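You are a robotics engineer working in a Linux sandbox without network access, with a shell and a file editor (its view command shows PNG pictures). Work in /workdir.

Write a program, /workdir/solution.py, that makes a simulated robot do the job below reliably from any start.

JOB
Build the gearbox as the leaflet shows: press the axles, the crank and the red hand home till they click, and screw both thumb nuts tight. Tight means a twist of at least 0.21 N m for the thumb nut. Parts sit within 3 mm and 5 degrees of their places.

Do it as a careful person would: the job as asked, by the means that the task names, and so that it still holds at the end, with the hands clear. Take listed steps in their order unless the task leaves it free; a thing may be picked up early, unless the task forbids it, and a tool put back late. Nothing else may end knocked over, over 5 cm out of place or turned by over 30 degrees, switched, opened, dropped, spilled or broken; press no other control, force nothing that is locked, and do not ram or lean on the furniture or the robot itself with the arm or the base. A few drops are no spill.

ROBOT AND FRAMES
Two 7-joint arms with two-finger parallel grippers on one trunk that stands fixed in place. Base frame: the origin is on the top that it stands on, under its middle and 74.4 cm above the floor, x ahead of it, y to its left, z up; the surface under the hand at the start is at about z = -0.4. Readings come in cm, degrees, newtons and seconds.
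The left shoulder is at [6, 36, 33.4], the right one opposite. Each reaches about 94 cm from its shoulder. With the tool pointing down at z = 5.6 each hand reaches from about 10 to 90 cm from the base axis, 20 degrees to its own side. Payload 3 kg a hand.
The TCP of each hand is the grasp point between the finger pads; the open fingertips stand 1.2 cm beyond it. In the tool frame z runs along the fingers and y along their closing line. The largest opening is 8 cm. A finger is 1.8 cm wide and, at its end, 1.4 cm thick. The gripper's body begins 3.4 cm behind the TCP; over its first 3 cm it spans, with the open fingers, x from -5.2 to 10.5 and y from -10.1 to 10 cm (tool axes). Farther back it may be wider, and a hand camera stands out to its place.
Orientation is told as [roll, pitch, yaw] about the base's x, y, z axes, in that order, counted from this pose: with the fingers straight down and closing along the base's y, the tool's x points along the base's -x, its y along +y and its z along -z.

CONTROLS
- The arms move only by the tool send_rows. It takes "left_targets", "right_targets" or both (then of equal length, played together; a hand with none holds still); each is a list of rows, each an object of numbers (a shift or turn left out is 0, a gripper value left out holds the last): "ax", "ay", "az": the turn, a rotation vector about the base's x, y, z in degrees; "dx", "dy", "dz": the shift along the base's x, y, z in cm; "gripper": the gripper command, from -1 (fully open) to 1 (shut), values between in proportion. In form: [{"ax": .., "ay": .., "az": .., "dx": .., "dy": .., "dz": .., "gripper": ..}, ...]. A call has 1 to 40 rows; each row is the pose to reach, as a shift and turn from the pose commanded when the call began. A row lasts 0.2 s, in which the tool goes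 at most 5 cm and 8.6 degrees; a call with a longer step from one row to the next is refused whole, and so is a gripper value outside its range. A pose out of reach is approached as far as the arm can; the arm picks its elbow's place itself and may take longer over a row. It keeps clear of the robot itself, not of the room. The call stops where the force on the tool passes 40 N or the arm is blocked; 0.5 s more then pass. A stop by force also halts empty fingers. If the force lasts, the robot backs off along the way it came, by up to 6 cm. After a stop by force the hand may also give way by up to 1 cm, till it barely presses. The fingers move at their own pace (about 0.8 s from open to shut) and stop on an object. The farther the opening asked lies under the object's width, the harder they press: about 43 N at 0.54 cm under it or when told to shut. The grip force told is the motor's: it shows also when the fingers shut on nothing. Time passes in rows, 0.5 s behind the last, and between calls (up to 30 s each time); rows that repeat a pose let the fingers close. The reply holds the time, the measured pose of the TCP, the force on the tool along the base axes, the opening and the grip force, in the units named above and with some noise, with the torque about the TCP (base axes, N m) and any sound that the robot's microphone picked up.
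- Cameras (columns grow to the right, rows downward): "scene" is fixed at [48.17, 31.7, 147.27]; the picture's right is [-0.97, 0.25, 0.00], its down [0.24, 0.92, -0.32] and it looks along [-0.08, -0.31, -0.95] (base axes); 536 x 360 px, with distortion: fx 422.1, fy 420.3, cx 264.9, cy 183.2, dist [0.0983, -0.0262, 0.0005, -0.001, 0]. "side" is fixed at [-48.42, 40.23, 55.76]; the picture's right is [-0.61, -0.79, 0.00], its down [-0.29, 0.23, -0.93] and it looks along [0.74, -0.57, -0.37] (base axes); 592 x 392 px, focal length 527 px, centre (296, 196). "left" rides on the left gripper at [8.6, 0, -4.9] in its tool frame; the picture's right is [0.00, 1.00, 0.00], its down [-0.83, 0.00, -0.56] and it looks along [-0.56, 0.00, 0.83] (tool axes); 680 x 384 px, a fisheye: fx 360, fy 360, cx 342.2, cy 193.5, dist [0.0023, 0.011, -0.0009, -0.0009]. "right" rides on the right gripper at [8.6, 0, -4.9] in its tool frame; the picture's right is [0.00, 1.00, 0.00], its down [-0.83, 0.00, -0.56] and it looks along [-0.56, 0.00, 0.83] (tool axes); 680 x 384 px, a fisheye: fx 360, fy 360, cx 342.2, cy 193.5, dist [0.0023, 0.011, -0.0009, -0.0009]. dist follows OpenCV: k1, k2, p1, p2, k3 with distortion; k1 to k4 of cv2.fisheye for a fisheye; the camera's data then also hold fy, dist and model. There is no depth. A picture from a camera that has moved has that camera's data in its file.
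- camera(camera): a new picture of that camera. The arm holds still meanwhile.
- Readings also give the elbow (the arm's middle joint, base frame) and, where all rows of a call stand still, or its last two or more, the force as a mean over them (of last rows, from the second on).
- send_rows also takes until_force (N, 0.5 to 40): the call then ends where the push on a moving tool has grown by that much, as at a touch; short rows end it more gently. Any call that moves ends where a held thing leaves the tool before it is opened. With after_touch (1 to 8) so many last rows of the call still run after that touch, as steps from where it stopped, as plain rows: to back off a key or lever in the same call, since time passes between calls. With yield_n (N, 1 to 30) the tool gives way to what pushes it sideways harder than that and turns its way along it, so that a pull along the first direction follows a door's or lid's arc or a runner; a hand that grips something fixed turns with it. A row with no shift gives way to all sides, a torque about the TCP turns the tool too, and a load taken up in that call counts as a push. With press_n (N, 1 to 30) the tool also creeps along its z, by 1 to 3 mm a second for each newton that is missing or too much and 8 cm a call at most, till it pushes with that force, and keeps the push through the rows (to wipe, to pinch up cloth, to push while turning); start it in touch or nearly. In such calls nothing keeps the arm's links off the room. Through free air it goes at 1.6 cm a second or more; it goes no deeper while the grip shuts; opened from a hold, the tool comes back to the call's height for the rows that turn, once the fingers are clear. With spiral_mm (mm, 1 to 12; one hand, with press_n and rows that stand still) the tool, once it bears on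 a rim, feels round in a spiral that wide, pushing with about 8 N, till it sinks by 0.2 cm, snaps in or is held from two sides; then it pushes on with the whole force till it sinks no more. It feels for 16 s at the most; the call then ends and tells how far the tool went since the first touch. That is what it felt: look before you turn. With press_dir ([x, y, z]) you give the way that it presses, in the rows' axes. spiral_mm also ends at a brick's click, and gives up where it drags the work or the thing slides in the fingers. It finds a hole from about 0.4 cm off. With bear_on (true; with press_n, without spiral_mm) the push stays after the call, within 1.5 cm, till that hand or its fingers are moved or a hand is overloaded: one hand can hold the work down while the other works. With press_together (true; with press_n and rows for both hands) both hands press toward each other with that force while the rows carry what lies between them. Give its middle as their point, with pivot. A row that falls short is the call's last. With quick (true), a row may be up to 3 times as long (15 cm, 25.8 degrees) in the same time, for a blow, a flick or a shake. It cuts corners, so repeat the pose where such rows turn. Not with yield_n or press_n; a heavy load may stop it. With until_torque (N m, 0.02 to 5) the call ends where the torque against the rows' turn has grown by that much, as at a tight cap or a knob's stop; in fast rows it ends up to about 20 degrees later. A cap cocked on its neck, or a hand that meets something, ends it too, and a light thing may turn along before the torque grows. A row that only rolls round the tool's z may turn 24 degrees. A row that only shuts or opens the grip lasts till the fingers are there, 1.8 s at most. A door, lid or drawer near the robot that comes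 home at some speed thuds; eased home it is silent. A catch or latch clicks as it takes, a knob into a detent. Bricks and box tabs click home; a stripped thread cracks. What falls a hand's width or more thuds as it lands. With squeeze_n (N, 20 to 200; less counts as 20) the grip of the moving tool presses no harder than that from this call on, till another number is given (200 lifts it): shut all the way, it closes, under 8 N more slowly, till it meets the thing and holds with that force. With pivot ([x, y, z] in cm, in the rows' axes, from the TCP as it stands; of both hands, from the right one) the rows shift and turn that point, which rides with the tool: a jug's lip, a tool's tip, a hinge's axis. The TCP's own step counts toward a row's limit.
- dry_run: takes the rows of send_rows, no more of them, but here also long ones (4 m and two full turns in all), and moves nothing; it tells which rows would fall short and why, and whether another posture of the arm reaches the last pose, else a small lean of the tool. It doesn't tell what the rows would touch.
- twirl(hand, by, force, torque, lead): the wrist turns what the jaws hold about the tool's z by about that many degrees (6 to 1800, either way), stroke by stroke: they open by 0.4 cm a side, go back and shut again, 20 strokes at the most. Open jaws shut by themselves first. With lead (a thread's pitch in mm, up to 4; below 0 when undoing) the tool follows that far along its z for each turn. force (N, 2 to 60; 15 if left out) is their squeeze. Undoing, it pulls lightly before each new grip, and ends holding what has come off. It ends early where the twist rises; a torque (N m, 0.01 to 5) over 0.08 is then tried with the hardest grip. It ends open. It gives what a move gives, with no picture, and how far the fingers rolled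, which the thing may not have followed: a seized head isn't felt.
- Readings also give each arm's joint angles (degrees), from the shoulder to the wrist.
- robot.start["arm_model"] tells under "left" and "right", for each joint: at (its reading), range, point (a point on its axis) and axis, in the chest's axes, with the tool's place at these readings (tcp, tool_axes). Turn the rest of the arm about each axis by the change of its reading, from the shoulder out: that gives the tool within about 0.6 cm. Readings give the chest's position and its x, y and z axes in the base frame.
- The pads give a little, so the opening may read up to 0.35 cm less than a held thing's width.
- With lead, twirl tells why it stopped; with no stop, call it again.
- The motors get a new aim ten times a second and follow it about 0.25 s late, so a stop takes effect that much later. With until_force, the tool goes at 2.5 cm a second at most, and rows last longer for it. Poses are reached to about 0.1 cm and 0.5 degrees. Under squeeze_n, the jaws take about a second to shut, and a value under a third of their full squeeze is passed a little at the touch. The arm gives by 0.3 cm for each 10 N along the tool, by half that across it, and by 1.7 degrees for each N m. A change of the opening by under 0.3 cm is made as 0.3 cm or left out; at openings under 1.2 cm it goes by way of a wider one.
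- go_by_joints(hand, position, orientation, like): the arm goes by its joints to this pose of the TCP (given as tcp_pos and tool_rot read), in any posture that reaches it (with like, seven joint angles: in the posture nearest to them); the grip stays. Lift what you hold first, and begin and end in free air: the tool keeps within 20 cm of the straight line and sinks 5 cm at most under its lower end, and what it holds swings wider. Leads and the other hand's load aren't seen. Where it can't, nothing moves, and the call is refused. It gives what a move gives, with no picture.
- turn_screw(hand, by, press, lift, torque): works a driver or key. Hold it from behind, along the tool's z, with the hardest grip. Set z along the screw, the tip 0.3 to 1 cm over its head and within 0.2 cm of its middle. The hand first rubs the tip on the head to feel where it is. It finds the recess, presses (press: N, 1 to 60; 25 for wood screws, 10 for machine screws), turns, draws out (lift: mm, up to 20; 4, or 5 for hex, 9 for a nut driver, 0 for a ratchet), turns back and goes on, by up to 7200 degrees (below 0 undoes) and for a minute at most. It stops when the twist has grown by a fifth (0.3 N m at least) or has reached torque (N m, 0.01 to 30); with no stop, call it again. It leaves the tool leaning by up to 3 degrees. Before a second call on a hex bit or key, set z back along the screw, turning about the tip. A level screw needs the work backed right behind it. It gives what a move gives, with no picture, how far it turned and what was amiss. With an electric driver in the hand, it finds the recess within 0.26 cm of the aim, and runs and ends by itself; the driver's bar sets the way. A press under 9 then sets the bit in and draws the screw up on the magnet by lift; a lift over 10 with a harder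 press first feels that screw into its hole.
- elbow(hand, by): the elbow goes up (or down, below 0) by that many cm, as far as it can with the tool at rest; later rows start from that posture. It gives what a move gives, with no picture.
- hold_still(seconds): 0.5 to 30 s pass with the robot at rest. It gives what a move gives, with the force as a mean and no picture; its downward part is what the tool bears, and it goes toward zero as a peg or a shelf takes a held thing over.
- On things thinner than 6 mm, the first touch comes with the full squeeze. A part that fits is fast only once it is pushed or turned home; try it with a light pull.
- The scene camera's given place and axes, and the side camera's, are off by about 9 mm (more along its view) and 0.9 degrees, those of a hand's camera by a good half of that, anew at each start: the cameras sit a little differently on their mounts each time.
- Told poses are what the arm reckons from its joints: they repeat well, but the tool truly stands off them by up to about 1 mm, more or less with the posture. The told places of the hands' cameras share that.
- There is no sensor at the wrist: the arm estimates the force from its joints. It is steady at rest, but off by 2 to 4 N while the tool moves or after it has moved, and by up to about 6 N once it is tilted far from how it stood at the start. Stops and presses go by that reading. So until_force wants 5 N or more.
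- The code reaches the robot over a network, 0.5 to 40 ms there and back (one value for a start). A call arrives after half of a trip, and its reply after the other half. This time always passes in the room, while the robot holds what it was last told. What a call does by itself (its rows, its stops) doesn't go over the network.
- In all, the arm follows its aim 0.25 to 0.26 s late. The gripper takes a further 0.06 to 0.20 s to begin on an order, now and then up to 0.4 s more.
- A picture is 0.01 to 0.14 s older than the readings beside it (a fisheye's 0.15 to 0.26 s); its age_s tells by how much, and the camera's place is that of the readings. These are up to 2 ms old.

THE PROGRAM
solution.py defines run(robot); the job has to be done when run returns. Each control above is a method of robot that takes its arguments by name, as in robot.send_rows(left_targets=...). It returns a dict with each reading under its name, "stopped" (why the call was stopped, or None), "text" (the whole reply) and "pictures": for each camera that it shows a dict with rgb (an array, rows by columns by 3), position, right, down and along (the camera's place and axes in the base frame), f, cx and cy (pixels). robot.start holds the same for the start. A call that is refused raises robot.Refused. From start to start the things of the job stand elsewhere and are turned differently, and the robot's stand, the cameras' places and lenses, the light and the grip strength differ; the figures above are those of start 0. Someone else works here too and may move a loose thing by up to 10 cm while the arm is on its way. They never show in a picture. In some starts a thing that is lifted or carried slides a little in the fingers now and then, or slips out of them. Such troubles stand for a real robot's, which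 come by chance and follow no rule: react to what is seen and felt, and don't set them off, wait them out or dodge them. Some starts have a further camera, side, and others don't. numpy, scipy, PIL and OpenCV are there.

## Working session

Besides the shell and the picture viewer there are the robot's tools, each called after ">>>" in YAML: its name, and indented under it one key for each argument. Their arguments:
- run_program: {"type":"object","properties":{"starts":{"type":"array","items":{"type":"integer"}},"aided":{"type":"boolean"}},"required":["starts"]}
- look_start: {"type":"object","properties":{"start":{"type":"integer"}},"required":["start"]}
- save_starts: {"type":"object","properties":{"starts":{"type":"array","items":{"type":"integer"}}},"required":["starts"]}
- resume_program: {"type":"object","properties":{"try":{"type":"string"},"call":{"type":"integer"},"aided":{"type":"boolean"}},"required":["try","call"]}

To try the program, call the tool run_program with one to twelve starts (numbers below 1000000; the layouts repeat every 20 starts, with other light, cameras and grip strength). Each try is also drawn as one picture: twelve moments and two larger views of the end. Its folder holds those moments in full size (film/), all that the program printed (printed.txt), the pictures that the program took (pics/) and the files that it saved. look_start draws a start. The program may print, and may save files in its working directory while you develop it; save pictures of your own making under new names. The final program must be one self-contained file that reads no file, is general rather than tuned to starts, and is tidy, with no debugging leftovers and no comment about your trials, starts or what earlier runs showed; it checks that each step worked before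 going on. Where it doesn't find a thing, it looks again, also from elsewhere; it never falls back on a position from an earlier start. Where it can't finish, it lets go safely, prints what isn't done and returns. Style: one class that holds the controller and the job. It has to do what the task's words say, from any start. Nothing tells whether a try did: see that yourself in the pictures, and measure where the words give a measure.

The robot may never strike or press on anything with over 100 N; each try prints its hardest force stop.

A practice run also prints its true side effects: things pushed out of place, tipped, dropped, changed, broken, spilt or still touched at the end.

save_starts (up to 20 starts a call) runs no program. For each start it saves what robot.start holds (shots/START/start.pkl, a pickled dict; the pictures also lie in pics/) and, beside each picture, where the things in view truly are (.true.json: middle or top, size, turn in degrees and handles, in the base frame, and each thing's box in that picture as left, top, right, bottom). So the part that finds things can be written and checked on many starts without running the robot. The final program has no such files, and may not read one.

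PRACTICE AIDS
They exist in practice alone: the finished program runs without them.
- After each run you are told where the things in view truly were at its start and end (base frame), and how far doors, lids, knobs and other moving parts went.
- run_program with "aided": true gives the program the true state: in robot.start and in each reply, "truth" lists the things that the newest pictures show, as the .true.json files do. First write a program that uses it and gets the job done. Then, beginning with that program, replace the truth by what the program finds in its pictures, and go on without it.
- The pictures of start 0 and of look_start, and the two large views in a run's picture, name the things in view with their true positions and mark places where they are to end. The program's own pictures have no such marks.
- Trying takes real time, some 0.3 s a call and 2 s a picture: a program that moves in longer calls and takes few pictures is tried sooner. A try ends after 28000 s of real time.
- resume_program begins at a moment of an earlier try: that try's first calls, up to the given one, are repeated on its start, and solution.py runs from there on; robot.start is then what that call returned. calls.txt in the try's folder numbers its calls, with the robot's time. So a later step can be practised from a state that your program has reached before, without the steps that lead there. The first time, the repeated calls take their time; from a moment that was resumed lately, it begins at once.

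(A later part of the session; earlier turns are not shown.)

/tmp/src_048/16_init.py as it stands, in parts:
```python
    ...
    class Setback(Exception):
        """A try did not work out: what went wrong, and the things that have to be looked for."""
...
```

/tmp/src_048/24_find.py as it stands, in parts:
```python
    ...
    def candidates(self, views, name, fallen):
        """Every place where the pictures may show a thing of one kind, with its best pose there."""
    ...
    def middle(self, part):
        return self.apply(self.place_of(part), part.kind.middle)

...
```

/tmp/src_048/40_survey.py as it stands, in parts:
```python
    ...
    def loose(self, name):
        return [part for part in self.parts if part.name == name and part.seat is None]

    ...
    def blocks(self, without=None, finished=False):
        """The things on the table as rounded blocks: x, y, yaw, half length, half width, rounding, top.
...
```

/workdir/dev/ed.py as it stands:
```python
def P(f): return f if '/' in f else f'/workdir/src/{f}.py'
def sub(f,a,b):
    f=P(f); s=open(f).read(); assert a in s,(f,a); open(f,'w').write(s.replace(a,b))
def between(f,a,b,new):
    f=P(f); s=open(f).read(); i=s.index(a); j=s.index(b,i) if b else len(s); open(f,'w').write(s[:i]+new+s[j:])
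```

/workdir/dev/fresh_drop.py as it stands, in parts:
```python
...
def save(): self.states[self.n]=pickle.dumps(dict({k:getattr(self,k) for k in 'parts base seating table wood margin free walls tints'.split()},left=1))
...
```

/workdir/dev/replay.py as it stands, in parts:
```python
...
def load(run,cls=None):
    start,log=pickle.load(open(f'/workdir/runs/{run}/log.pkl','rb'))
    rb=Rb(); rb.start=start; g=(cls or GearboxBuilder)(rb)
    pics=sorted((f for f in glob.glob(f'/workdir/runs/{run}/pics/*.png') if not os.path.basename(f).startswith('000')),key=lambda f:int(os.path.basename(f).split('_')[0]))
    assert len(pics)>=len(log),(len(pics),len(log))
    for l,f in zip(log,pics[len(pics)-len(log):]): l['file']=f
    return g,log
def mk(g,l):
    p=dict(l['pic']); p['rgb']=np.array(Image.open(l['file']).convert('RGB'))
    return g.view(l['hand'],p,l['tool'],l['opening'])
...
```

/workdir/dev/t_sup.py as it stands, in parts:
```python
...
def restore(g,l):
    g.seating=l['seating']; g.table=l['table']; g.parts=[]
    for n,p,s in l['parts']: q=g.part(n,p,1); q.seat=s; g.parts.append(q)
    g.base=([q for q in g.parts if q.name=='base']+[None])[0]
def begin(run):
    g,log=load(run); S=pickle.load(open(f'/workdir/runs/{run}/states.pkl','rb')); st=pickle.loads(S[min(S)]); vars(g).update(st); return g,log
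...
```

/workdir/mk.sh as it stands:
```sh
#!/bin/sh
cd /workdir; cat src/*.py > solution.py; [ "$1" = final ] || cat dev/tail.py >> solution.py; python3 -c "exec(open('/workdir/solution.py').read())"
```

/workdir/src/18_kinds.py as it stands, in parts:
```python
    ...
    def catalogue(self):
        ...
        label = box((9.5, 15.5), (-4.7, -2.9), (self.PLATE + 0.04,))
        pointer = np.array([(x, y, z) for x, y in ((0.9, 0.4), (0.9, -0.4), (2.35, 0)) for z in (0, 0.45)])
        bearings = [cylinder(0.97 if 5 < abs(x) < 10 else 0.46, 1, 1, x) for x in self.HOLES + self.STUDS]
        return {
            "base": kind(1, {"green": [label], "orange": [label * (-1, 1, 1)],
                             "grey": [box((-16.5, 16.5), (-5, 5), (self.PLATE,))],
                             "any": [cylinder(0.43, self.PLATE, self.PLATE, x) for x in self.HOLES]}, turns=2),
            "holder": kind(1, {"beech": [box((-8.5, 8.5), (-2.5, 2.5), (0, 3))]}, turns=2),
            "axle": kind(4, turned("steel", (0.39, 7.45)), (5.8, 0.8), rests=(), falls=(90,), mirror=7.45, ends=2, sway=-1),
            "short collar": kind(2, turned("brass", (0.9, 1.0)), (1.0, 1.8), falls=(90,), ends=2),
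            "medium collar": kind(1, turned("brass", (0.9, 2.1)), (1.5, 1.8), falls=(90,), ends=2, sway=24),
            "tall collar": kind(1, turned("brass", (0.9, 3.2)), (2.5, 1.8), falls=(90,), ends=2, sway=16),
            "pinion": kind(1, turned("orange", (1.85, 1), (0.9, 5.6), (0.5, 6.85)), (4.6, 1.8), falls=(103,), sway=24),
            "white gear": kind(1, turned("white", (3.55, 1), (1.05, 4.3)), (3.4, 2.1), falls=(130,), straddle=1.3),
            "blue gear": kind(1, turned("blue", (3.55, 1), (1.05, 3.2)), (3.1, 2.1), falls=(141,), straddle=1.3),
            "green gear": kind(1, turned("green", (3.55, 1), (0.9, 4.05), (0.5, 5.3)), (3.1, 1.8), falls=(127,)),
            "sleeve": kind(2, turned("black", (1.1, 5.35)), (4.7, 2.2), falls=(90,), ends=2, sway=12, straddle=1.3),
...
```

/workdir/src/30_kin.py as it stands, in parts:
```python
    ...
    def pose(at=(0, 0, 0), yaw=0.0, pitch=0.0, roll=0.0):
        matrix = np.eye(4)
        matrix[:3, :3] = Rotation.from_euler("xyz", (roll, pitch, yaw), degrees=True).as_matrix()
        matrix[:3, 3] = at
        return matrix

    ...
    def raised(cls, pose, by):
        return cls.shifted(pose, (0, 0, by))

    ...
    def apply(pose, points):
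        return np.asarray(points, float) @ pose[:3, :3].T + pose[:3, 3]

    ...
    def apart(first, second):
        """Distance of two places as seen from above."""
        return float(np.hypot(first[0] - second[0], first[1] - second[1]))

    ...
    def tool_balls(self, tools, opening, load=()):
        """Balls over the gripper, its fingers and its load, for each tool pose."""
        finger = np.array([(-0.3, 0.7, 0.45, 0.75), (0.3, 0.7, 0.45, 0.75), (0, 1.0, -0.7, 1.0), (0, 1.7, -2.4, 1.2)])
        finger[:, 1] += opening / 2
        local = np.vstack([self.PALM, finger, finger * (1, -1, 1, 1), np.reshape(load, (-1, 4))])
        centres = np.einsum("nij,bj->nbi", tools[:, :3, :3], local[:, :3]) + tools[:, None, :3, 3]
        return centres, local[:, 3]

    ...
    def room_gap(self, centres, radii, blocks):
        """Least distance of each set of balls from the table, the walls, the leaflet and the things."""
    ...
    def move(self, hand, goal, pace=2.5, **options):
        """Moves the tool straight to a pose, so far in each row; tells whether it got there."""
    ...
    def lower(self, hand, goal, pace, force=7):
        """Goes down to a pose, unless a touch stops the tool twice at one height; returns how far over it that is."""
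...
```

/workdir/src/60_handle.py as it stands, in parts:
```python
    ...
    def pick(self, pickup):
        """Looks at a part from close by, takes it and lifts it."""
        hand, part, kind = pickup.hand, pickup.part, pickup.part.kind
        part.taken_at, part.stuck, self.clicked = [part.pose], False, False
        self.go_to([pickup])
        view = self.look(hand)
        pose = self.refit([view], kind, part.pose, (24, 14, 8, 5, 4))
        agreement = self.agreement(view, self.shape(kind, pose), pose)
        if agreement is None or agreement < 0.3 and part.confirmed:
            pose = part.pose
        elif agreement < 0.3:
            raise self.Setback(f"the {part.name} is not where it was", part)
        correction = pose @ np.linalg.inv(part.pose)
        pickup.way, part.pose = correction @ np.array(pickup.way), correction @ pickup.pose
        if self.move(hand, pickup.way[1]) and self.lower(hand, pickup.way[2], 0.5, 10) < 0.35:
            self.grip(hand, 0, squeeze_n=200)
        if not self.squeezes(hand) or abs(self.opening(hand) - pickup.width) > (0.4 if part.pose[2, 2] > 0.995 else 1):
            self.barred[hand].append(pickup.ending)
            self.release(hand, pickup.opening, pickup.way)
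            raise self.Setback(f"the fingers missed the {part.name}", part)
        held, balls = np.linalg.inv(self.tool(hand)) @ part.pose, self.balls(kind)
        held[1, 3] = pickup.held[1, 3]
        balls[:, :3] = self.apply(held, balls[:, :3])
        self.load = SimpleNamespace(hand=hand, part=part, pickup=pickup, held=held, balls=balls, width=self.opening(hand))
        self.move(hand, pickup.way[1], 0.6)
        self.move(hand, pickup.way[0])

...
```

View /workdir/runs/050_start51/film.png

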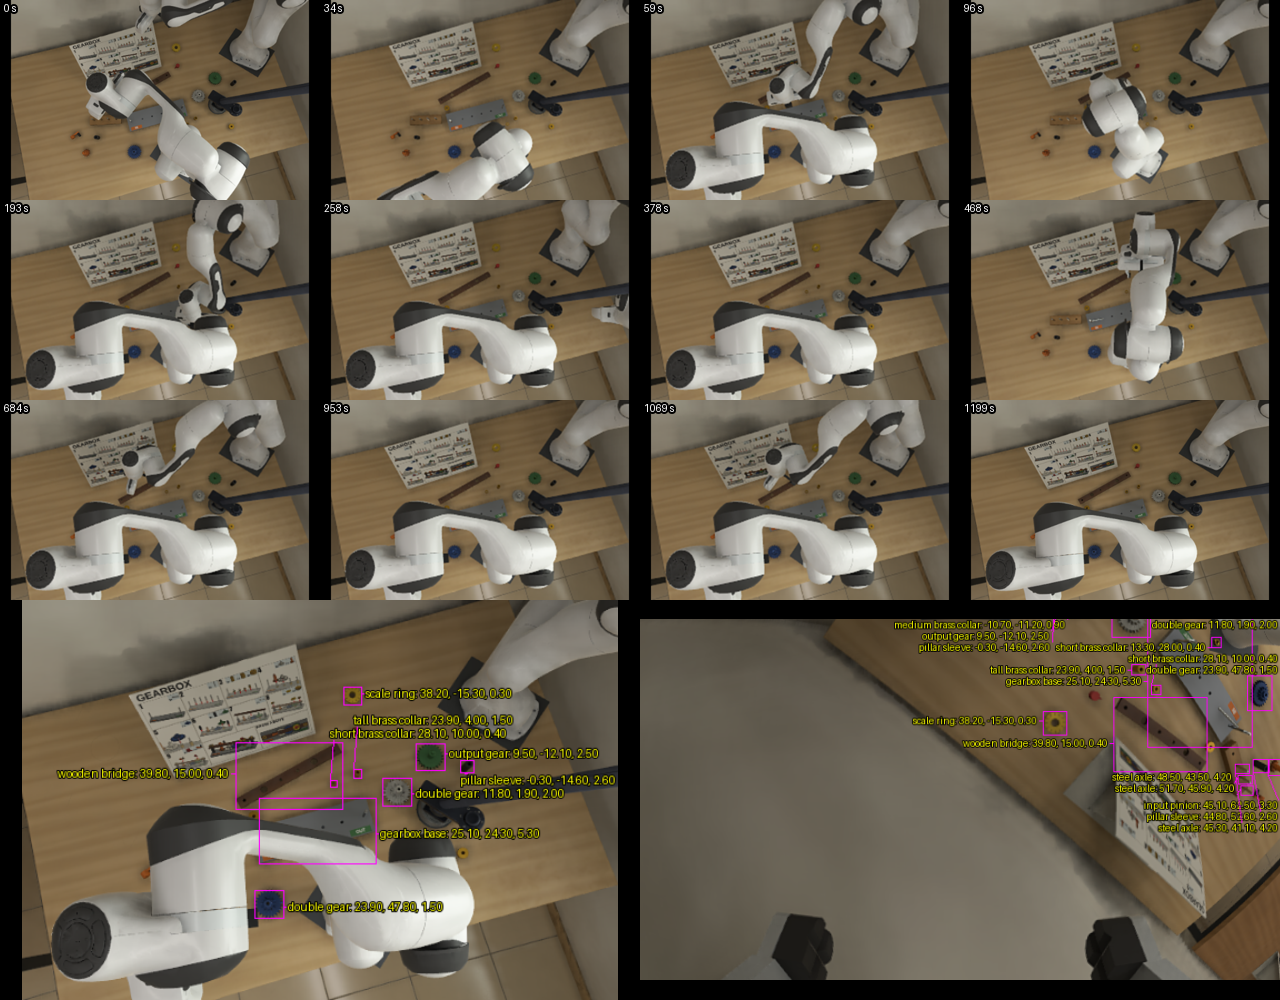

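```bash
cd /workdir && sed -n '225,262p' runs/050_start42/printed.txt | cut -c1-200; cd dev; cat > t_x.py <<'EOF'
from replay import *
g,log=load('050_start51')
L=[l for l in log if l['n']>150]
for l in L[:8]: print(l['n'],l['by'],l['tool'][:3,3].round(),[(t['centre'],t.get('tilt')) for t in l['truth'] if t['name']=='steel axle' and t['centre'][1]<39])
ims=[Image.open(l['file']) for l in L[2:6]]
M=Image.new('RGB',(1360,768))
for i,im in enumerate(ims): M.paste(im,(680*(i%2),384*(i//2)))
M.save('/workdir/v/a.png')
EOF
python3 t_x.py
```

```text
    #209 r send  [ 25.55 -52.36  69.34] [  0.2  10.1 -40. ] F [-0.3 -1.1 -1.4] Tz -0.01 op 7.99 0.1  
    #210 l go_b  [54.54 23.05 46.15] [ -1.2   4.6 -30.1] F [-0.2  0.6  0.9] Tz 0.04 op 7.97 0.1  
    #211 l go_b  [25.51 52.34 69.29] [-0.2 10.1 40. ] F [0.  0.7 0.4] Tz 0.06 op 7.97 0.1  
    #212 r go_b  [ 22.23 -29.23  23.43] [-0.1 24.9 19.8] F [ 1.2 -2.4 -1.5] Tz -0.04 op 7.99 0.1  
    #214 look ([25.0, -23.8, 4.0], 143.0, 0, [0.2, 7.7])
    #215 r go_b  [ 30.86 -23.79  15.43] [  -0.2  -20.1 -160.1] F [-0.8 -2.4 -0.7] Tz -0.19 op 7.99 0.0  
    #217 look ([25.0, -23.8, 4.0], 143.0, 0, [0.2, 7.7])
    #218 r go_b  [ 25.55 -52.4   69.32] [  0.    9.8 -40.1] F [ 1.3  0.3 -1.3] Tz 0.09 op 7.99 0.1  
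    #219 l go_b  [55.89 19.04 42.72] [  0.8  -4.9 -20.2] F [0.9 0.8 1.5] Tz -0.09 op 7.97 0.0  
    #220 l go_b  [ 17.93 -16.41  15.41] [  0.2 -20.  -80. ] F [-0.1  1.8  2.4] Tz 0.01 op 7.97 0.0  
    #222 look ([26.8, -18.6, 4.0], 129.0, 0, [0.2, 7.7])
    #223 l go_b  [ 40.43 -24.05  32.11] [ 25.2 -30.2 -99.7] F [-0.9  0.8  1.6] Tz -0.02 op 7.97 0.0  
    #224 l go_b  [ 29.91 -37.64  28.63] [  7.    9.4 136.3] F [-0.5  1.4  0.2] Tz -0.03 op 7.97 0.0  
    #224 REFUSED go_by_joints it found no way there; nothing moved
    #225 l send  [ 27.12 -36.91  20.86] [  2.4   4.4 127.2] F [-0.6  1.4  2.1] Tz 0.02 op 7.97 0.1  {'left hand out of reach, approached as far as the arm can': 'row 10 (row 10: the arm would meet the
    #226 l go_b  [ 29.99 -37.58  28.62] [  6.9   9.4 136.2] F [0.6 1.9 1. ] Tz 0.1 op 7.97 0.1  
    #227 l go_b  [61.62 19.95 52.4 ] [  0.8  13.6 -90.9] F [-1.   0.2  1.2] Tz -0.01 op 7.97 0.0  
    #228 l go_b  [25.57 52.42 69.35] [ 0.  10.1 40.3] F [0.1 0.7 1.6] Tz 0.02 op 7.97 0.1  
  located axle [ 23.15 -28.92   4.44] -> [ 23.61 -29.04   1.88] up 0.0 belief 0.78
  pick axle left [ 23.61 -29.04   1.88] tilt -41 w 0.8 cost 2.41 [  57.   63.   14.   58.   17.   89. -136.]
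    #229 l send  [25.57 52.42 69.34] [ 0.  10.1 40.1] F [0.1 0.8 1.4] Tz 0.03 op 2.59 0.0  
    #230 l go_b  [59.62 17.71 47.32] [-22.1  -2.1 -84.9] F [0.6 0.4 0.9] Tz 0.04 op 2.59 0.1  
    #231 l go_b  [ 24.97 -29.54   9.07] [ -0.3 -40.9 161.7] F [ 1.5  1.2 -0.6] Tz 0.07 op 2.59 0.1  
    #233 look ([25.0, -23.8, 4.0], 143.0, 0, [0.2, 7.7])
  agree pick 0.79
    #234 l send  [ 22.27 -28.72   6.83] [  0.5 -41.  157.9] F [0.7 0.8 0.8] Tz 0.11 op 2.59 0.0 the force on the tool passed its limit at 45 N (the readings are from  
    #235 l send  [ 22.32 -28.71   6.83] [  0.2 -41.  157.9] F [0.5 0.9 0.6] Tz 0.11 op 2.59 0.0  
    #236 l send  [ 22.19 -28.75   6.76] [  1.6 -40.7 157.5] F [12.3 -3.5 12.6] Tz 0.92 op 2.59 0.0  
    #237 l send  [ 23.78 -29.34   8.98] [ -0.3 -40.9 157.2] F [-0.4  0.2 -1. ] Tz 0.05 op 2.59 0.2  
Setback: the fingers missed the axle.
    #238 l send  [ 23.8  -29.36   9.03] [ -0.3 -40.9 157.1] F [-0.4  0.4 -0.8] Tz 0.12 op 7.97 0.0  
    #239 l go_b  [ 30.48 -23.17  17.44] [   0.2    0.1 -159.8] F [-0.8  1.4 -0.2] Tz -0.1 op 7.97 0.0  
    #241 look ([25.0, -23.8, 4.0], 142.0, 0, [0.2, 7.7])
    #242 l go_b  [ 16.27 -12.15  17.41] [ -0.3 -20.2 -79.9] F [-0.8  1.5  2.4] Tz 0.06 op 7.97 0.2  
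    #244 look ([26.8, -18.7, 4.0], 128.0, 0, [0.2, 7.7])
    #245 l go_b  [53.36 19.2  42.68] [  1.5  -4.8 -20.6] F [0.7 0.3 0.8] Tz -0.02 op 7.97 0.1  
    #246 l go_b  [25.61 52.49 69.28] [-0.2 10.  39.9] F [1.8 0.1 2.6] Tz 0.02 op 7.97 0.0  
    #247 r go_b  [ 34.98 -32.81  46.95] [17.4 -6.4 61.7] F [-0.5 -1.5 -0.7] Tz 0.04 op 7.99 0.0  
153 pick<attempt [41. 37. 15.] [([42.1, 38.7, 4.2], 0)]
168 inspect<locate [43. 31. 18.] [([32.1, 32.6, 4.0], 55)]
171 inspect<locate [32. 18. 18.] [([32.1, 32.6, 4.0], 55)]
175 inspect<locate [28. 30. 16.] [([32.1, 32.6, 4.0], 55)]
179 inspect<search [36. 27. 14.] [([32.1, 32.6, 4.0], 55)]
182 inspect<search [37. 25. 14.] [([32.1, 32.6, 4.0], 55)]
185 inspect<search [39. 26. 14.] []
191 inspect<search [49. 41. 14.] []
```

View /workdir/v/a.png

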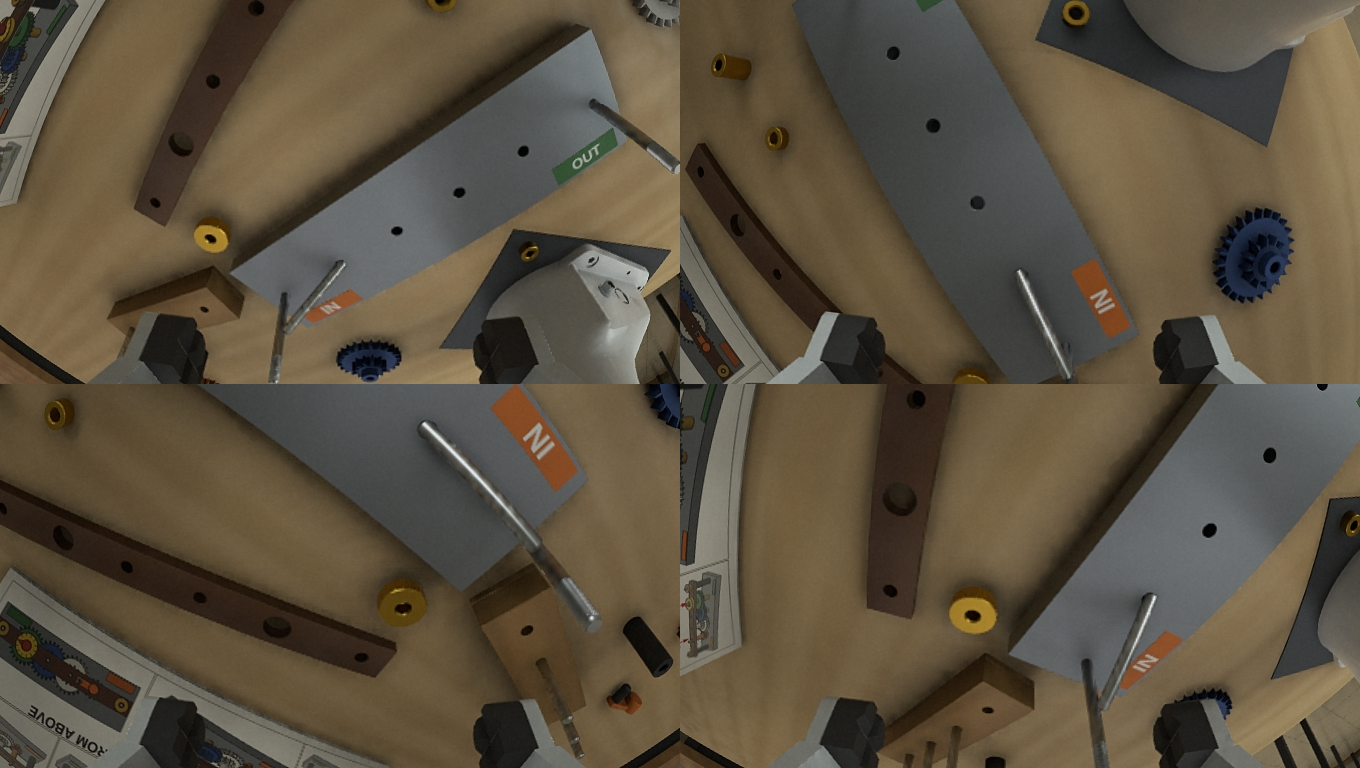

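```bash
cd /workdir/dev && cat t_loc.py; cat > t_lean.py <<'EOF'
from t_sup import *
from multiprocessing import Pool
def cases():
    for d in sorted(glob.glob('/workdir/runs/0[45]*_start*')):
        run=os.path.basename(d)
        if not os.path.exists(d+'/log.pkl') or not os.path.exists(d+'/states.pkl'): continue
        log=pickle.load(open(d+'/log.pkl','rb'))[1]
        for i,l in enumerate(log):
            if l['by']=='inspect<locate' and log[i-1]['by']!='inspect<locate' and l['cur']=='axle': yield run,i
def test(a):
    run,i=a
    try: g,log=begin(run)
    except Exception as e: return f'{run} skip'
    L=[]
    for l in log[i:]:
        if not l['by'].startswith('inspect'): break
        L.append(l)
    L=L[:6]; restore(g,L[0]); ax=g.loose('axle')
    part=min(ax,key=lambda p:g.apart(p.pose[:3,3],np.mean([l['tool'][:3,3] for l in L[:3]],0))); g.parts=[p for p in g.parts if p is not part]
    T={tuple(t['centre']):t.get('tilt') for l in L for t in l['truth'] or [] if t['name']=='steel axle' and min([g.apart(t['centre'],g.middle(p)) for p in g.parts if p.name=='axle'])>1}
    V=[mk(g,l) for l in L]; k=g.kinds['axle']; out=f'{run} #{L[0]["n"]} {len(L)} {list(T.items())[:1]}'
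    for pitch in (90,60):
        P=g.pose(pitch=pitch); k.falls=[g.raised(P,-g.apply(P,k.corners)[:,2].min())]; t=time.time()
        C=sorted(g.candidates(V,'axle',True),key=lambda p:-p.belief)
        out+=f' | {pitch}: '+''.join(f'{g.middle(p).round(1)} {np.degrees(np.arccos(abs(p.pose[2,2]))):.0f} b{p.belief:.2f}' for p in C[:1])+f' {time.time()-t:.0f}s'
    return out
if __name__=='__main__':
    C=list(cases()); print(len(C))
    for o in Pool(2).imap(test,C[::-1]): print(o,flush=True)
EOF
OMP_NUM_THREADS=1 timeout 560 python3 t_lean.py
```

```text
from t_sup import *
from multiprocessing import Pool
def groups(run):
    g,log=begin(run); cur=[]
    for l in log+[None]:
        if l and l['cur'] and l['by'].split('<')[0] in('inspect','look_from'): cur.append(l)
        elif cur: yield g,cur; cur=[]
def one(a):
    run,*names=a.split(','); out=[]; ims=[]
    for g,L in groups(run):
        name=L[0]['cur']
        if names and name not in names and str(L[0]['n']) not in names: continue
        restore(g,L[-1]); V=[mk(g,l) for l in L]; t=time.time()
        g.parts=[p for p in g.parts if p.name!=name or p.seat is not None or g.holders_of(p.pose)]
        T=[c for n,c,_ in truth(L) if n==name]; C=[]
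        for c in sorted(g.candidates(V,name,True),key=lambda p:-p.belief):
            if c.belief>.45 and not g.claimed(g.middle(c),c.kind,C): C.append(c)
        out.append(f"\n {L[0]['n']}({len(V)}v {time.time()-t:.0f}s) {name}:")
        for c in C[:4]:
            m=g.middle(c); ok=any(np.linalg.norm(m-x)<1.3 for x in T); out.append(f'{c.belief:.2f}{"T"*ok}@{m[0]:.0f},{m[1]:.0f},{m[2]-g.table:.1f}')
            ims.append(crop(g,g.nearest_views(V,m,1)[0],c.kind.shape,c.pose,128,None,10,f"{L[0]['n']} {c.belief:.2f}{'T'*ok}"))
    return run+' '.join(out),ims
if __name__=='__main__':
    R=Pool(2).map(one,sys.argv[1:],1)
    for r in R: print(r[0])
    sheet([i for r in R for i in r[1]][:50],10,'/workdir/v/b.png')
53
050_start56 #252 6 [((31.6, -5.4, 1.5), 90)] | 90: [31.5 -5.3  1.5] 90 b0.75 7s | 60: [31.5 -5.3  1.6] 90 b0.69 7s
050_start56 #190 3 [((29.5, 3.7, 4.6), 0)] | 90: [29.4  3.6  4.9] 0 b0.90 3s | 60: [29.4  3.6  4.9] 0 b0.90 3s
050_start55 #261 6 [((25.9, 7.4, 1.9), 90)] | 90: [26.   7.4  1.9] 90 b0.71 9s | 60: [26.   7.4  1.9] 90 b0.65 10s
050_start55 #177 6 [((22.5, 42.7, 3.9), 0)] | 90: [ 3.4 43.1  3.3] 0 b0.60 5s | 60: [ 3.4 43.1  3.3] 0 b0.60 6s
050_start51 #506 6 [((45.3, 41.1, 4.2), 0)] | 90: [ 0.8 -3.6  3.7] 0 b0.50 5s | 60: [32.1 33.   4.4] 61 b0.56 4s
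050_start51 #463 3 [((45.3, 41.1, 4.2), 0)] | 90: [14.6  4.8  3.7] 0 b0.83 4s | 60: [14.6  4.8  3.7] 0 b0.83 4s
050_start51 #352 6 [((32.1, 32.6, 4.0), 55)] | 90: [58.4 20.4  3.7] 0 b0.52 4s | 60: [58.4 20.4  3.7] 0 b0.52 4s
050_start51 #280 6 [((45.3, 41.1, 4.2), 0)] | 90: [50.6 13.2  0.4] 90 b0.64 5s | 60: [32.3 33.2  4.2] 60 b0.71 5s
050_start51 #237 3 [((45.3, 41.1, 4.2), 0)] | 90: [14.9  5.2  3.7] 0 b0.76 3s | 60: [14.9  5.2  3.7] 0 b0.76 3s
050_start51 #168 6 [((32.1, 32.6, 4.0), 55)] | 90: [48.8 41.1  6.6] 0 b0.50 5s | 60: [32.  32.9  4.2] 60 b0.69 5s
050_start42 #241 3 [] | 90: [ 21.7 -39.8   3.1] 0 b0.63 3s | 60: [ 21.7 -39.8   3.1] 0 b0.63 3s
050_start42 #204 5 [] | 90: [ 20.1 -27.8   1.9] 90 b0.78 5s | 60: [ 20.1 -27.8   2. ] 89 b0.73 6s
047_start107 #201 3 [((35.3, 31.6, -0.1), 90)] | 90: [35.3 31.6 -0.1] 90 b0.94 2s | 60: [35.3 31.6 -0. ] 90 b0.89 2s
047_start107 #169 6 [((33.9, 29.4, -0.1), 90)] | 90: [33.9 29.4 -0. ] 90 b0.83 6s | 60: [33.9 29.3  0. ] 88 b0.79 6s
042_start36 #623 6 [((24.6, -2.8, 2.0), 75)] | 90: [27.4 -2.4  2. ] 90 b0.75 7s | 60: [ 1.9 -4.4  3.3] 0 b0.74 7s
042_start36 #553 6 [((24.6, -2.8, 2.0), 75)] | 90: [24.9 -2.7  2.1] 85 b0.62 6s | 60: [24.7 -2.8  2.1] 77 b0.70 7s
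042_start36 #478 6 [((24.6, -2.8, 2.0), 75)] | 90: [ 59.  -13.8   3.3] 0 b0.53 3s | 60: [ 59.  -13.8   3.3] 0 b0.53 2s
042_start36 #407 6 [((33.0, 11.7, 1.8), 90)] | 90: [33.  11.5  1.9] 90 b0.88 4s | 60: [33.  11.5  1.8] 90 b0.80 4s
042_start36 #359 6 [((24.6, 38.1, 3.8), 0)] | 90: [ 3.8 -2.6  3.3] 0 b0.68 5s | 60: [ 3.8 -2.6  3.3] 0 b0.68 6s
042_start36 #257 6 [((28.1, -2.9, 1.8), 90)] | 90: [ 55.3 -12.2   3.3] 0 b0.62 3s | 60: [ 55.3 -12.2   3.3] 0 b0.62 3s
042_start21 #243 6 [((20.6, 17.2, -0.4), 90)] | 90: [20.6 17.2 -0.4] 90 b0.89 4s | 60: [21.5 17.2 -0.3] 89 b0.75 5s
042_start21 #148 6 [((28.2, 24.9, 5.7), 0)] | 90: [28.2 24.8  5.9] 0 b0.75 5s | 60: [28.2 24.8  5.9] 0 b0.75 5s
042_start16 #314 3 [((24.6, 38.1, 3.5), 0)] | 90: [29.9 14.1  4.9] 0 b0.49 1s | 60: [29.9 14.1  4.9] 0 b0.49 1s
042_start16 #254 6 [((25.3, 34.3, 3.5), 0)] | 90: [30.7 18.2  2.9] 0 b0.42 2s | 60: [30.7 18.2  2.9] 0 b0.42 2s
042_start16 #207 6 [((39.8, 19.3, -0.4), 90)] | 90: [39.8 19.3 -0.4] 90 b0.93 4s | 60: [39.6 19.3 -0.4] 89 b0.86 4s
042_start16 #168 3 [] | 90: [29.8  9.   4.9] 0 b0.68 2s | 60: [29.8  9.   4.9] 0 b0.68 2s
042_start15 #186 3 [] | 90: [26.   5.2  5. ] 0 b0.83 4s | 60: [26.   5.2  5. ] 0 b0.83 4s
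042_start13 #127 6 [((28.8, 46.6, 6.4), 0)] | 90: [28.7 46.7  6.5] 0 b0.71 2s | 60: [28.7 46.7  6.5] 0 b0.71 1s
041_start6 #231 6 [] | 90: [37.5  0.6  0.4] 90 b0.92 4s | 60: [37.7  0.6  0.4] 89 b0.86 5s
041_start6 #168 6 [((34.6, 14.3, 0.4), 90)] | 90: [34.5 14.3  0.4] 90 b0.91 5s | 60: [34.2 12.9  0.4] 88 b0.68 6smultiprocessing.pool.RemoteTraceback: 
"""
Traceback (most recent call last):
  File "/workdir/dev/t_lean.py", line 19, in test
    part=min(ax,key=lambda p:g.apart(p.pose[:3,3],np.mean([l['tool'][:3,3] for l in L[:3]],0))); g.parts=[p for p in g.parts if p is not part]
ValueError: min() iterable argument is empty
"""

The above exception was the direct cause of the following exception:

Traceback (most recent call last):
  File "/workdir/dev/t_lean.py", line 29, in <module>
    for o in Pool(2).imap(test,C[::-1]): print(o,flush=True)
             ~~~~~~~~~~~~^^^^^^^^^^^^^^
ValueError: min() iterable argument is empty
```

```bash
cd /workdir && cat > /tmp/e11.py <<'EOF'
import sys; sys.path.insert(0,'/workdir/dev')
from ed import *
sub('18_kinds','rests=(), falls=(90,), mirror=7.45, ends=2, sway=-1),','rests=(), falls=(90, 57),\n                         mirror=7.45, ends=2, sway=-1),')
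sub('60_handle','''        if self.move(hand, pickup.way[1]) and self.lower(hand, pickup.way[2], 0.5, 10) < 0.35:
''','''        if self.room_gap(*self.tool_balls(pickup.way, pickup.opening), self.blocks(part)).min() < -0.15:
            raise self.Setback(f"the {part.name} has to be taken in another way")
        if self.move(hand, pickup.way[1], until_force=20) and self.lower(hand, pickup.way[2], 0.5, 10) < 0.35:
''')
EOF
python3 /tmp/e11.py && ./mk.sh && grep -n -B12 -A6 "DROP" runs/050_start51/printed.txt | cut -c1-150 | tail -14; sed -n '160,170p' runs/050_start51/calls.txt
```

```text
173-    #155 r send {'until_force': 10} [42.   38.5   6.88] [ -0.1 -19.8  67.2] F [1.3 1.  0.2] Tz 0.27 op 2.58 0.0  
174-    #156 r send {'squeeze_n': 200} [42.   38.5   6.88] [ -0.1 -19.8  67.2] F [1.2 1.2 0.4] Tz 0.27 op 0.8 26.2  
175-    #157 r send  [41.99 38.46 11.42] [ -0.1 -19.8  67.2] F [1.1 0.7 0.4] Tz 0.06 op 0.8 26.6  
176-    #158 r send  [41.5  37.21 15.13] [ -0.1 -19.8  67.2] F [ 1.4 -0.3 -0.6] Tz 0.03 op 0.8 26.4  
177-  picked: op 0.8 held [2.04 0.   6.02]
178-    #159 r go_b  [30.45 30.58 18.32] [  -0.1  -20.  -160. ] F [1.7 1.2 0.8] Tz 0.23 op 0.8 26.0  
179-    #160 r go_b  [30.45 30.62 11.4 ] [  -0.2  -19.9 -160.1] F [1.9 0.3 1.9] Tz 0.01 op 0.8 25.7  
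180:  DROP axle [30. 31. 11.]
181-Setback: the axle slipped.
182-    #164 r send  [30.51 30.56 16.35] [  -0.1  -19.9 -160.1] F [0.9 0.3 1.1] Tz 0.03 op 0.0 20.6  
183-    #165 r send  [30.49 30.62 16.37] [  -0.1  -19.9 -160.2] F [0.8 0.9 1.9] Tz 0.04 op 7.98 0.1  
184-    #166 r go_b  [42.63 30.55 17.95] [ -0.1  -0.3 179.8] F [0.5 0.8 1. ] Tz 0.1 op 7.98 0.0  
185-    #168 look ([32.1, 32.6, 4.0], -82.0, 55, [1.4, 6.5])
186-    #169 r go_b  [32.49 18.45 18.01] [  0.   -0.1 100. ] F [0.3 1.  0.9] Tz 0.08 op 7.98 0.0  
160 336.2 s go_by_joints
161 337.1 s send_rows
162 338.2 s send_rows
163 339.4 s hold_still
164 340.8 s send_rows
165 342.1 s send_rows
166 343.2 s go_by_joints
167 344.4 s hold_still
168 344.4 s camera
169 347.3 s go_by_joints
170 348.5 s hold_still
```

```bash
cd /workdir && echo "p=min(self.loose('axle'),key=lambda p:p.pose[0,3]); p.taken_at=[p.pose]; p.pose=self.pose((30.3,30.6,5)); self.cur=p; self.locate(p)" > dev/patch.py && echo "050_start51 149 165" > dev/resume.txt && ./mk.sh
```

```text
(no output)
```

>>> resume_program:
  try: "050_start51"
  call: 165
  aided: true

```text
start 51: the program ran to its end; ended at 2319 s after 836 calls; force stops 7, the hardest at 46 N; side effects: none; picture: runs/051_start51/film.png
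truly, at the start (base frame, cm): gearbox base middle [25.1, 24.3, 5.3], turned -130.0 degrees; short brass collar middle [13.3, 28.0, 0.4], turned -107.0 degrees; short brass collar middle [8.2, 18.9, 0.4], turned -35.0 degrees; tall brass collar middle [6.3, 14.0, 1.5], turned -20.0 degrees; input pinion middle [45.1, 62.5, 3.3], turned -134.0 degrees; double gear middle [11.8, 1.9, 2.0], turned -37.0 degrees; double gear middle [23.9, 47.8, 1.5], turned -88.0 degrees; output gear middle [9.5, -12.1, 2.5], turned 30.0 degrees; pillar sleeve middle [44.8, 52.6, 2.6], turned -64.0 degrees; pillar sleeve middle [-0.3, -14.6, 2.6], turned -143.0 degrees; wooden bridge middle [39.8, 15.0, 0.4], turned -116.0 degrees; scale ring middle [38.2, -15.3, 0.3], turned -145.0 degrees; steel axle middle [51.7, 45.9, 4.2], turned 127.0 degrees; steel axle middle [48.5, 43.5, 4.2], turned 127.0 degrees; steel axle middle [45.3, 41.1, 4.2], turned 127.0 degrees; steel axle middle [42.1, 38.7, 4.2], turned 127.0 degrees
truly, at the end (base frame, cm): gearbox base middle [25.1, 24.3, 5.3], turned -130.0 degrees; short brass collar middle [13.3, 28.0, 0.4], turned -107.0 degrees; short brass collar middle [30.4, 30.6, 2.4], turned -72.0 degrees; medium brass collar middle [-10.7, -11.2, 0.9], turned -155.0 degrees; tall brass collar middle [23.9, 4.0, 1.5], turned 9.0 degrees; input pinion middle [45.1, 62.5, 3.3], turned -134.0 degrees; double gear middle [11.8, 1.9, 2.0], turned -37.0 degrees; double gear middle [23.9, 47.8, 1.5], turned -88.0 degrees; output gear middle [9.5, -12.1, 2.5], turned 30.0 degrees; pillar sleeve middle [44.8, 52.6, 2.6], turned -64.0 degrees; pillar sleeve middle [-0.3, -14.6, 2.6], turned -143.0 degrees; wooden bridge middle [39.8, 15.0, 0.4], turned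 -116.0 degrees; scale ring middle [38.2, -15.3, 0.3], turned -145.0 degrees; steel axle middle [23.3, 22.2, 4.4], turned 80.0 degrees; steel axle middle [19.7, 18.1, 4.4], turned 80.0 degrees; steel axle middle [26.8, 26.4, 4.4], turned -101.0 degrees
```

```bash
cd /workdir && grep -E -v "^    #|agree|picked" runs/051_start51/printed.txt | cut -c1-150 | head -90;  grep -n "passed its\|REFUSED\|out of reach" runs/051_start51/printed.txt | cut -c1-300 | head -30
```

```text
  located axle [30.3 30.6  5. ] -> [29.75 30.23  2.51] up 0.49 belief 0.74
STEP 0 # 194 axle -8.175 t 398.4 real 82 base [25.05 24.35 -0.04] -130.23
  pick axle right [29.75 30.23  2.51] tilt 0 w 0.8 cost 2.67 [  38.   59.   45.   76.  -43.   63. -139.]
Setback: the fingers missed the axle.
  located axle [29.05 29.87  2.51] -> [33.88 36.8   3.  ] up -0.02 belief 0.68
  pick axle right [33.88 36.8   3.  ] tilt -32 w 0.8 cost 1.84 [ 83.  39. -11. 114.  11.  -3.   4.]
Setback: the fingers missed the axle.
  located axle [34.88 35.89  3.  ] -> [33.36 37.19  3.  ] up -0.02 belief 0.77
  pick axle left [33.36 37.19  3.  ] tilt 41 w 0.8 cost 3.17 [141.  30. -91. 171.  -3.  37. -50.]
Setback: the fingers missed the axle.
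  located axle [30.72 38.64  3.  ] -> [33.36 37.19  3.  ] up -0.02 belief 0.77
  pick axle right [33.36 37.19  3.  ] tilt 32 w 0.8 cost 2.44 [  87.   40.  -14.  113.   18.   -2. -179.]
Setback: the fingers missed the axle.
  located axle [33.38 38.26  3.  ] -> [32.87 37.51  3.  ] up -0.02 belief 0.66
  pick axle right [32.87 37.51  3.  ] tilt -32 w 0.8 cost 3.29 [ 30.  49.  40. 108. -16.  11. -40.]
Setback: the fingers missed the axle.
  located axle [27.99 38.85  3.  ] -> [32.75 37.5   3.  ] up -0.02 belief 0.73
  pick axle left [32.75 37.5   3.  ] tilt 41 w 0.8 cost 3.65 [-39. -29.  88. 171.  -4.  39. -48.]
Setback: the fingers missed the axle.
  located axle [30.59 39.02  3.  ] -> [32.29 37.59  3.  ] up -0.02 belief 0.69
  pick axle right [32.29 37.59  3.  ] tilt -32 w 0.8 cost 3.62 [ 41.  43.  25. 111. -34.   2.   2.]
Setback: the fingers missed the axle.
  located axle [29.94 38.49  3.  ] -> [31.99 37.85  3.  ] up -0.02 belief 0.7
  pick axle right [31.99 37.85  3.  ] tilt -32 w 0.8 cost 3.81 [ 83.  39. -10. 113.  10.  -3.   3.]
Setback: the fingers missed the axle.
  located axle [31.98 37.91  3.  ] -> [31.82 37.89  3.  ] up -0.02 belief 0.7
  pick axle right [31.82 37.89  3.  ] tilt 32 w 0.8 cost 3.35 [  84.   39.  -12.  113.    5.   -3. -170.]
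Setback: the fingers missed the axle.
  located axle [31.76 37.66  3.  ] -> [31.8 38.   3. ] up -0.02 belief 0.69
  pick axle left [31.8 38.   3. ] tilt 41 w 0.8 cost 4.37 [ 95. -10. -64. 167. -53.  58. -12.]
Setback: the fingers missed the axle.
  located axle [29.16 38.22  3.  ] -> [31.98 37.97  3.  ] up -0.02 belief 0.71
  pick axle right [31.98 37.97  3.  ] tilt -32 w 0.8 cost 4.19 [-152.  -50. -138.  106.  -16.   14.  -44.]
Setback: the fingers missed the axle.
  located axle [26.62 37.36  3.  ] -> [31.98 37.97  3.  ] up -0.02 belief 0.72
  pick axle right [31.98 37.97  3.  ] tilt 32 w 0.8 cost 3.87 [  46.   42.   22.  111.  -27.    0. -181.]
Setback: the fingers missed the axle.
  located axle [29.15 38.46  3.  ] -> [31.86 38.2   3.  ] up -0.02 belief 0.7
  pick axle left [31.86 38.2   3.  ] tilt 41 w 0.8 cost 4.52 [ 39.  -5.  -6. 169. -46.  52. -18.]
Setback: the fingers missed the axle.
  located axle [28.82 38.34  3.  ] -> [31.91 38.17  3.  ] up -0.02 belief 0.72
  pick axle left [31.91 38.17  3.  ] tilt -24 w 0.8 cost 4.86 [-137.   64.   82.  172.  -68.   53.  -72.]
Setback: the arm did not get there.
  pick axle left [31.91 38.17  3.  ] tilt 41 w 0.8 cost 4.92 [122.  19. -87. 162.  -5.  51. -33.]
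Setback: the fingers missed the axle.
  located axle [26.58 38.02  3.  ] -> [31.36 39.13  3.  ] up -0.02 belief 0.59
  pick axle left [31.36 39.13  3.  ] tilt -32 w 0.8 cost 1.51 [-132.   22.  101.  168.    1.   40. -135.]
Setback: the fingers missed the axle.
  located axle [28.93 31.43  2.82] -> [28.66 31.49  2.82] up 0.02 belief 0.69
  pick axle left [28.66 31.49  2.82] tilt 32 w 0.8 cost 2.09 [-132.   22.  102.  169.    1.   40.   45.]
Setback: the fingers missed the axle.
  located axle [29.02 31.22  2.82] -> [28.55 31.51  2.82] up 0.02 belief 0.69
  pick axle left [28.55 31.51  2.82] tilt -32 w 0.8 cost 2.64 [  49.  -22.  -78.  168.    1.   40. -135.]
Setback: the fingers missed the axle.
  located axle [29.01 31.35  2.82] -> [28.33 31.58  2.82] up 0.02 belief 0.71
  pick axle left [28.33 31.58  2.82] tilt 32 w 0.8 cost 2.82 [ 50. -21. -78. 168.   1.  41.  43.]
Setback: the fingers missed the axle.
  located axle [28.42 31.2   2.82] -> [28.22 31.64  2.82] up 0.02 belief 0.72
  pick axle left [28.22 31.64  2.82] tilt -41 w 0.8 cost 3.38 [ -65.    1.   41.  160.   32.   56. -164.]
Setback: the fingers missed the axle.
  located axle [28.77 31.48  2.82] -> [29.47 30.83  2.34] up 0.0 belief 0.78
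  pick axle right [29.47 30.83  2.34] tilt 32 w 0.8 cost 3.76 [  64.   39.    1.  109.  -46.   -1. -137.]
  base moved [0.18 0.   0.32]
STEP 1 # 699 axle -2.725 t 1474.5 real 1166 base [25.23 24.35 -0.02] -129.91
  pick axle right [45.21 41.17  0.52] tilt -32 w 0.8 cost 1.3 [59. 55.  5. 73. -3. 20. -4.]
STEP 2 # 720 axle 2.725 t 1510.5 real 1213 base [25.11 24.41 -0.02] -130.17
  pick axle left [51.6  45.98  0.52] tilt 41 w 0.8 cost 1.38 [-11.  30.  -0. 104.  -2.  87.  -3.]
STEP 3 # 749 axle 8.175 t 1555.5 real 1271 base [25.13 24.39 -0.02] -130.07
  pick axle left [48.4  43.58  0.52] tilt 41 w 0.8 cost 1.35 [ -9.  25.  -1. 113.  -1.  84.  -2.]
STEP 4 # 785 short collar -8.175 t 1605.8 real 1344 base [25.09 24.38 -0.02] -130.08
  pick short collar right [28.   10.   -0.02] tilt 20 w 1.8 cost 0.48 [ 77.  28. -10. 117.  -2.  54. -18.]
STEP 5 # 809 short collar -2.725 t 1644.7 real 1387 base [25.12 24.42 -0.02] -130.3
Setback: no hand got at the short collar.
  located short collar [13.16 28.07 -0.02] -> [13.24 28.08 -0.02] up 1.0 belief 0.64
Setback: no hand got at the short collar.
  located short collar [13.24 28.08 -0.02] -> [13.25 28.04 -0.02] up 1.0 belief 0.83
Setback: no hand got at the short collar.
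  located short collar [13.25 28.04 -0.02] -> [13.23 28.04 -0.02] up 1.0 belief 0.68
Setback: no hand got at the short collar.
  located short collar [13.23 28.04 -0.02] -> [13.27 28.08 -0.02] up 1.0 belief 0.8
Setback: no hand got at the short collar.
  located short collar [13.27 28.08 -0.02] -> [13.22 28.08 -0.02] up 1.0 belief 0.83
Setback: no hand got at the short collar.
  located short collar [13.22 28.08 -0.02] -> [13.24 28.01 -0.02] up 1.0 belief 0.62
Setback: no hand got at the short collar.
  located short collar [13.24 28.01 -0.02] -> [13.27 28.04 -0.02] up 1.0 belief 0.83
Setback: no hand got at the short collar.
  located short collar [13.27 28.04 -0.02] -> [13.24 28.04 -0.02] up 1.0 belief 0.67
Setback: no hand got at the short collar.
  located short collar [13.24 28.04 -0.02] -> [13.25 28.06 -0.02] up 1.0 belief 0.8
88:    #262 l send {'squeeze_n': 200} [30.98 32.21  4.16] [ -0.4  41.  -87.7] F [-1.4 -0.6  4.1] Tz -0.12 op 0.0 18.9 the force on the tool passed its limit at 40 N (the readings are from  
160:    #334 l send {'squeeze_n': 200} [30.22 32.65  4.16] [  0.3  41.  -93.3] F [-0.7 -1.4  8. ] Tz 0.07 op 0.0 18.3 the force on the tool passed its limit at 40 N (the readings are from  
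258:    #432 l send {'squeeze_n': 200} [29.25 31.96  4.2 ] [ -0.3  41.3 -90. ] F [ 0. -2. -2.] Tz 0.0 op 0.0 18.3 the force on the tool passed its limit at 44 N (the readings are from  
355:    #528 REFUSED go_by_joints it found no way there; nothing moved
356:    #529 l send  [32.25 39.43 11.18] [ -0.5 -23.2 -90.8] F [0.5 1.8 0.4] Tz 0.18 op 2.77 0.0  {'left hand out of reach, approached as far as the arm can': "row 32 (row 32: the arm would meet the robot's body; short by 0.3 cm and 0.0 degrees)"}
395:    #566 l send {'squeeze_n': 200} [30.79 37.59  4.17] [   0.2  -32.  -106.1] F [-0.3  1.7  5.5] Tz 0.18 op 0.0 20.1 the force on the tool passed its limit at 44 N (the readings are from  
417:    #588 l send {'squeeze_n': 200} [30.71 37.42  4.18] [ 0.2 32.  74.8] F [-0.9 -0.3  2.4] Tz 0.11 op 0.0 18.7 the force on the tool passed its limit at 46 N (the readings are from  
440:    #611 l send {'squeeze_n': 200} [30.87 37.54  4.17] [   0.2  -31.9 -106.8] F [-0.1  1.   1. ] Tz 0.16 op 0.0 20.0 the force on the tool passed its limit at 43 N (the readings are from  
461:    #632 l send {'squeeze_n': 200} [30.73 37.25  4.19] [ 0.  31.9 69.5] F [0.7 0.7 1.9] Tz 0.1 op 0.0 20.8 the force on the tool passed its limit at 44 N (the readings are from  
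```

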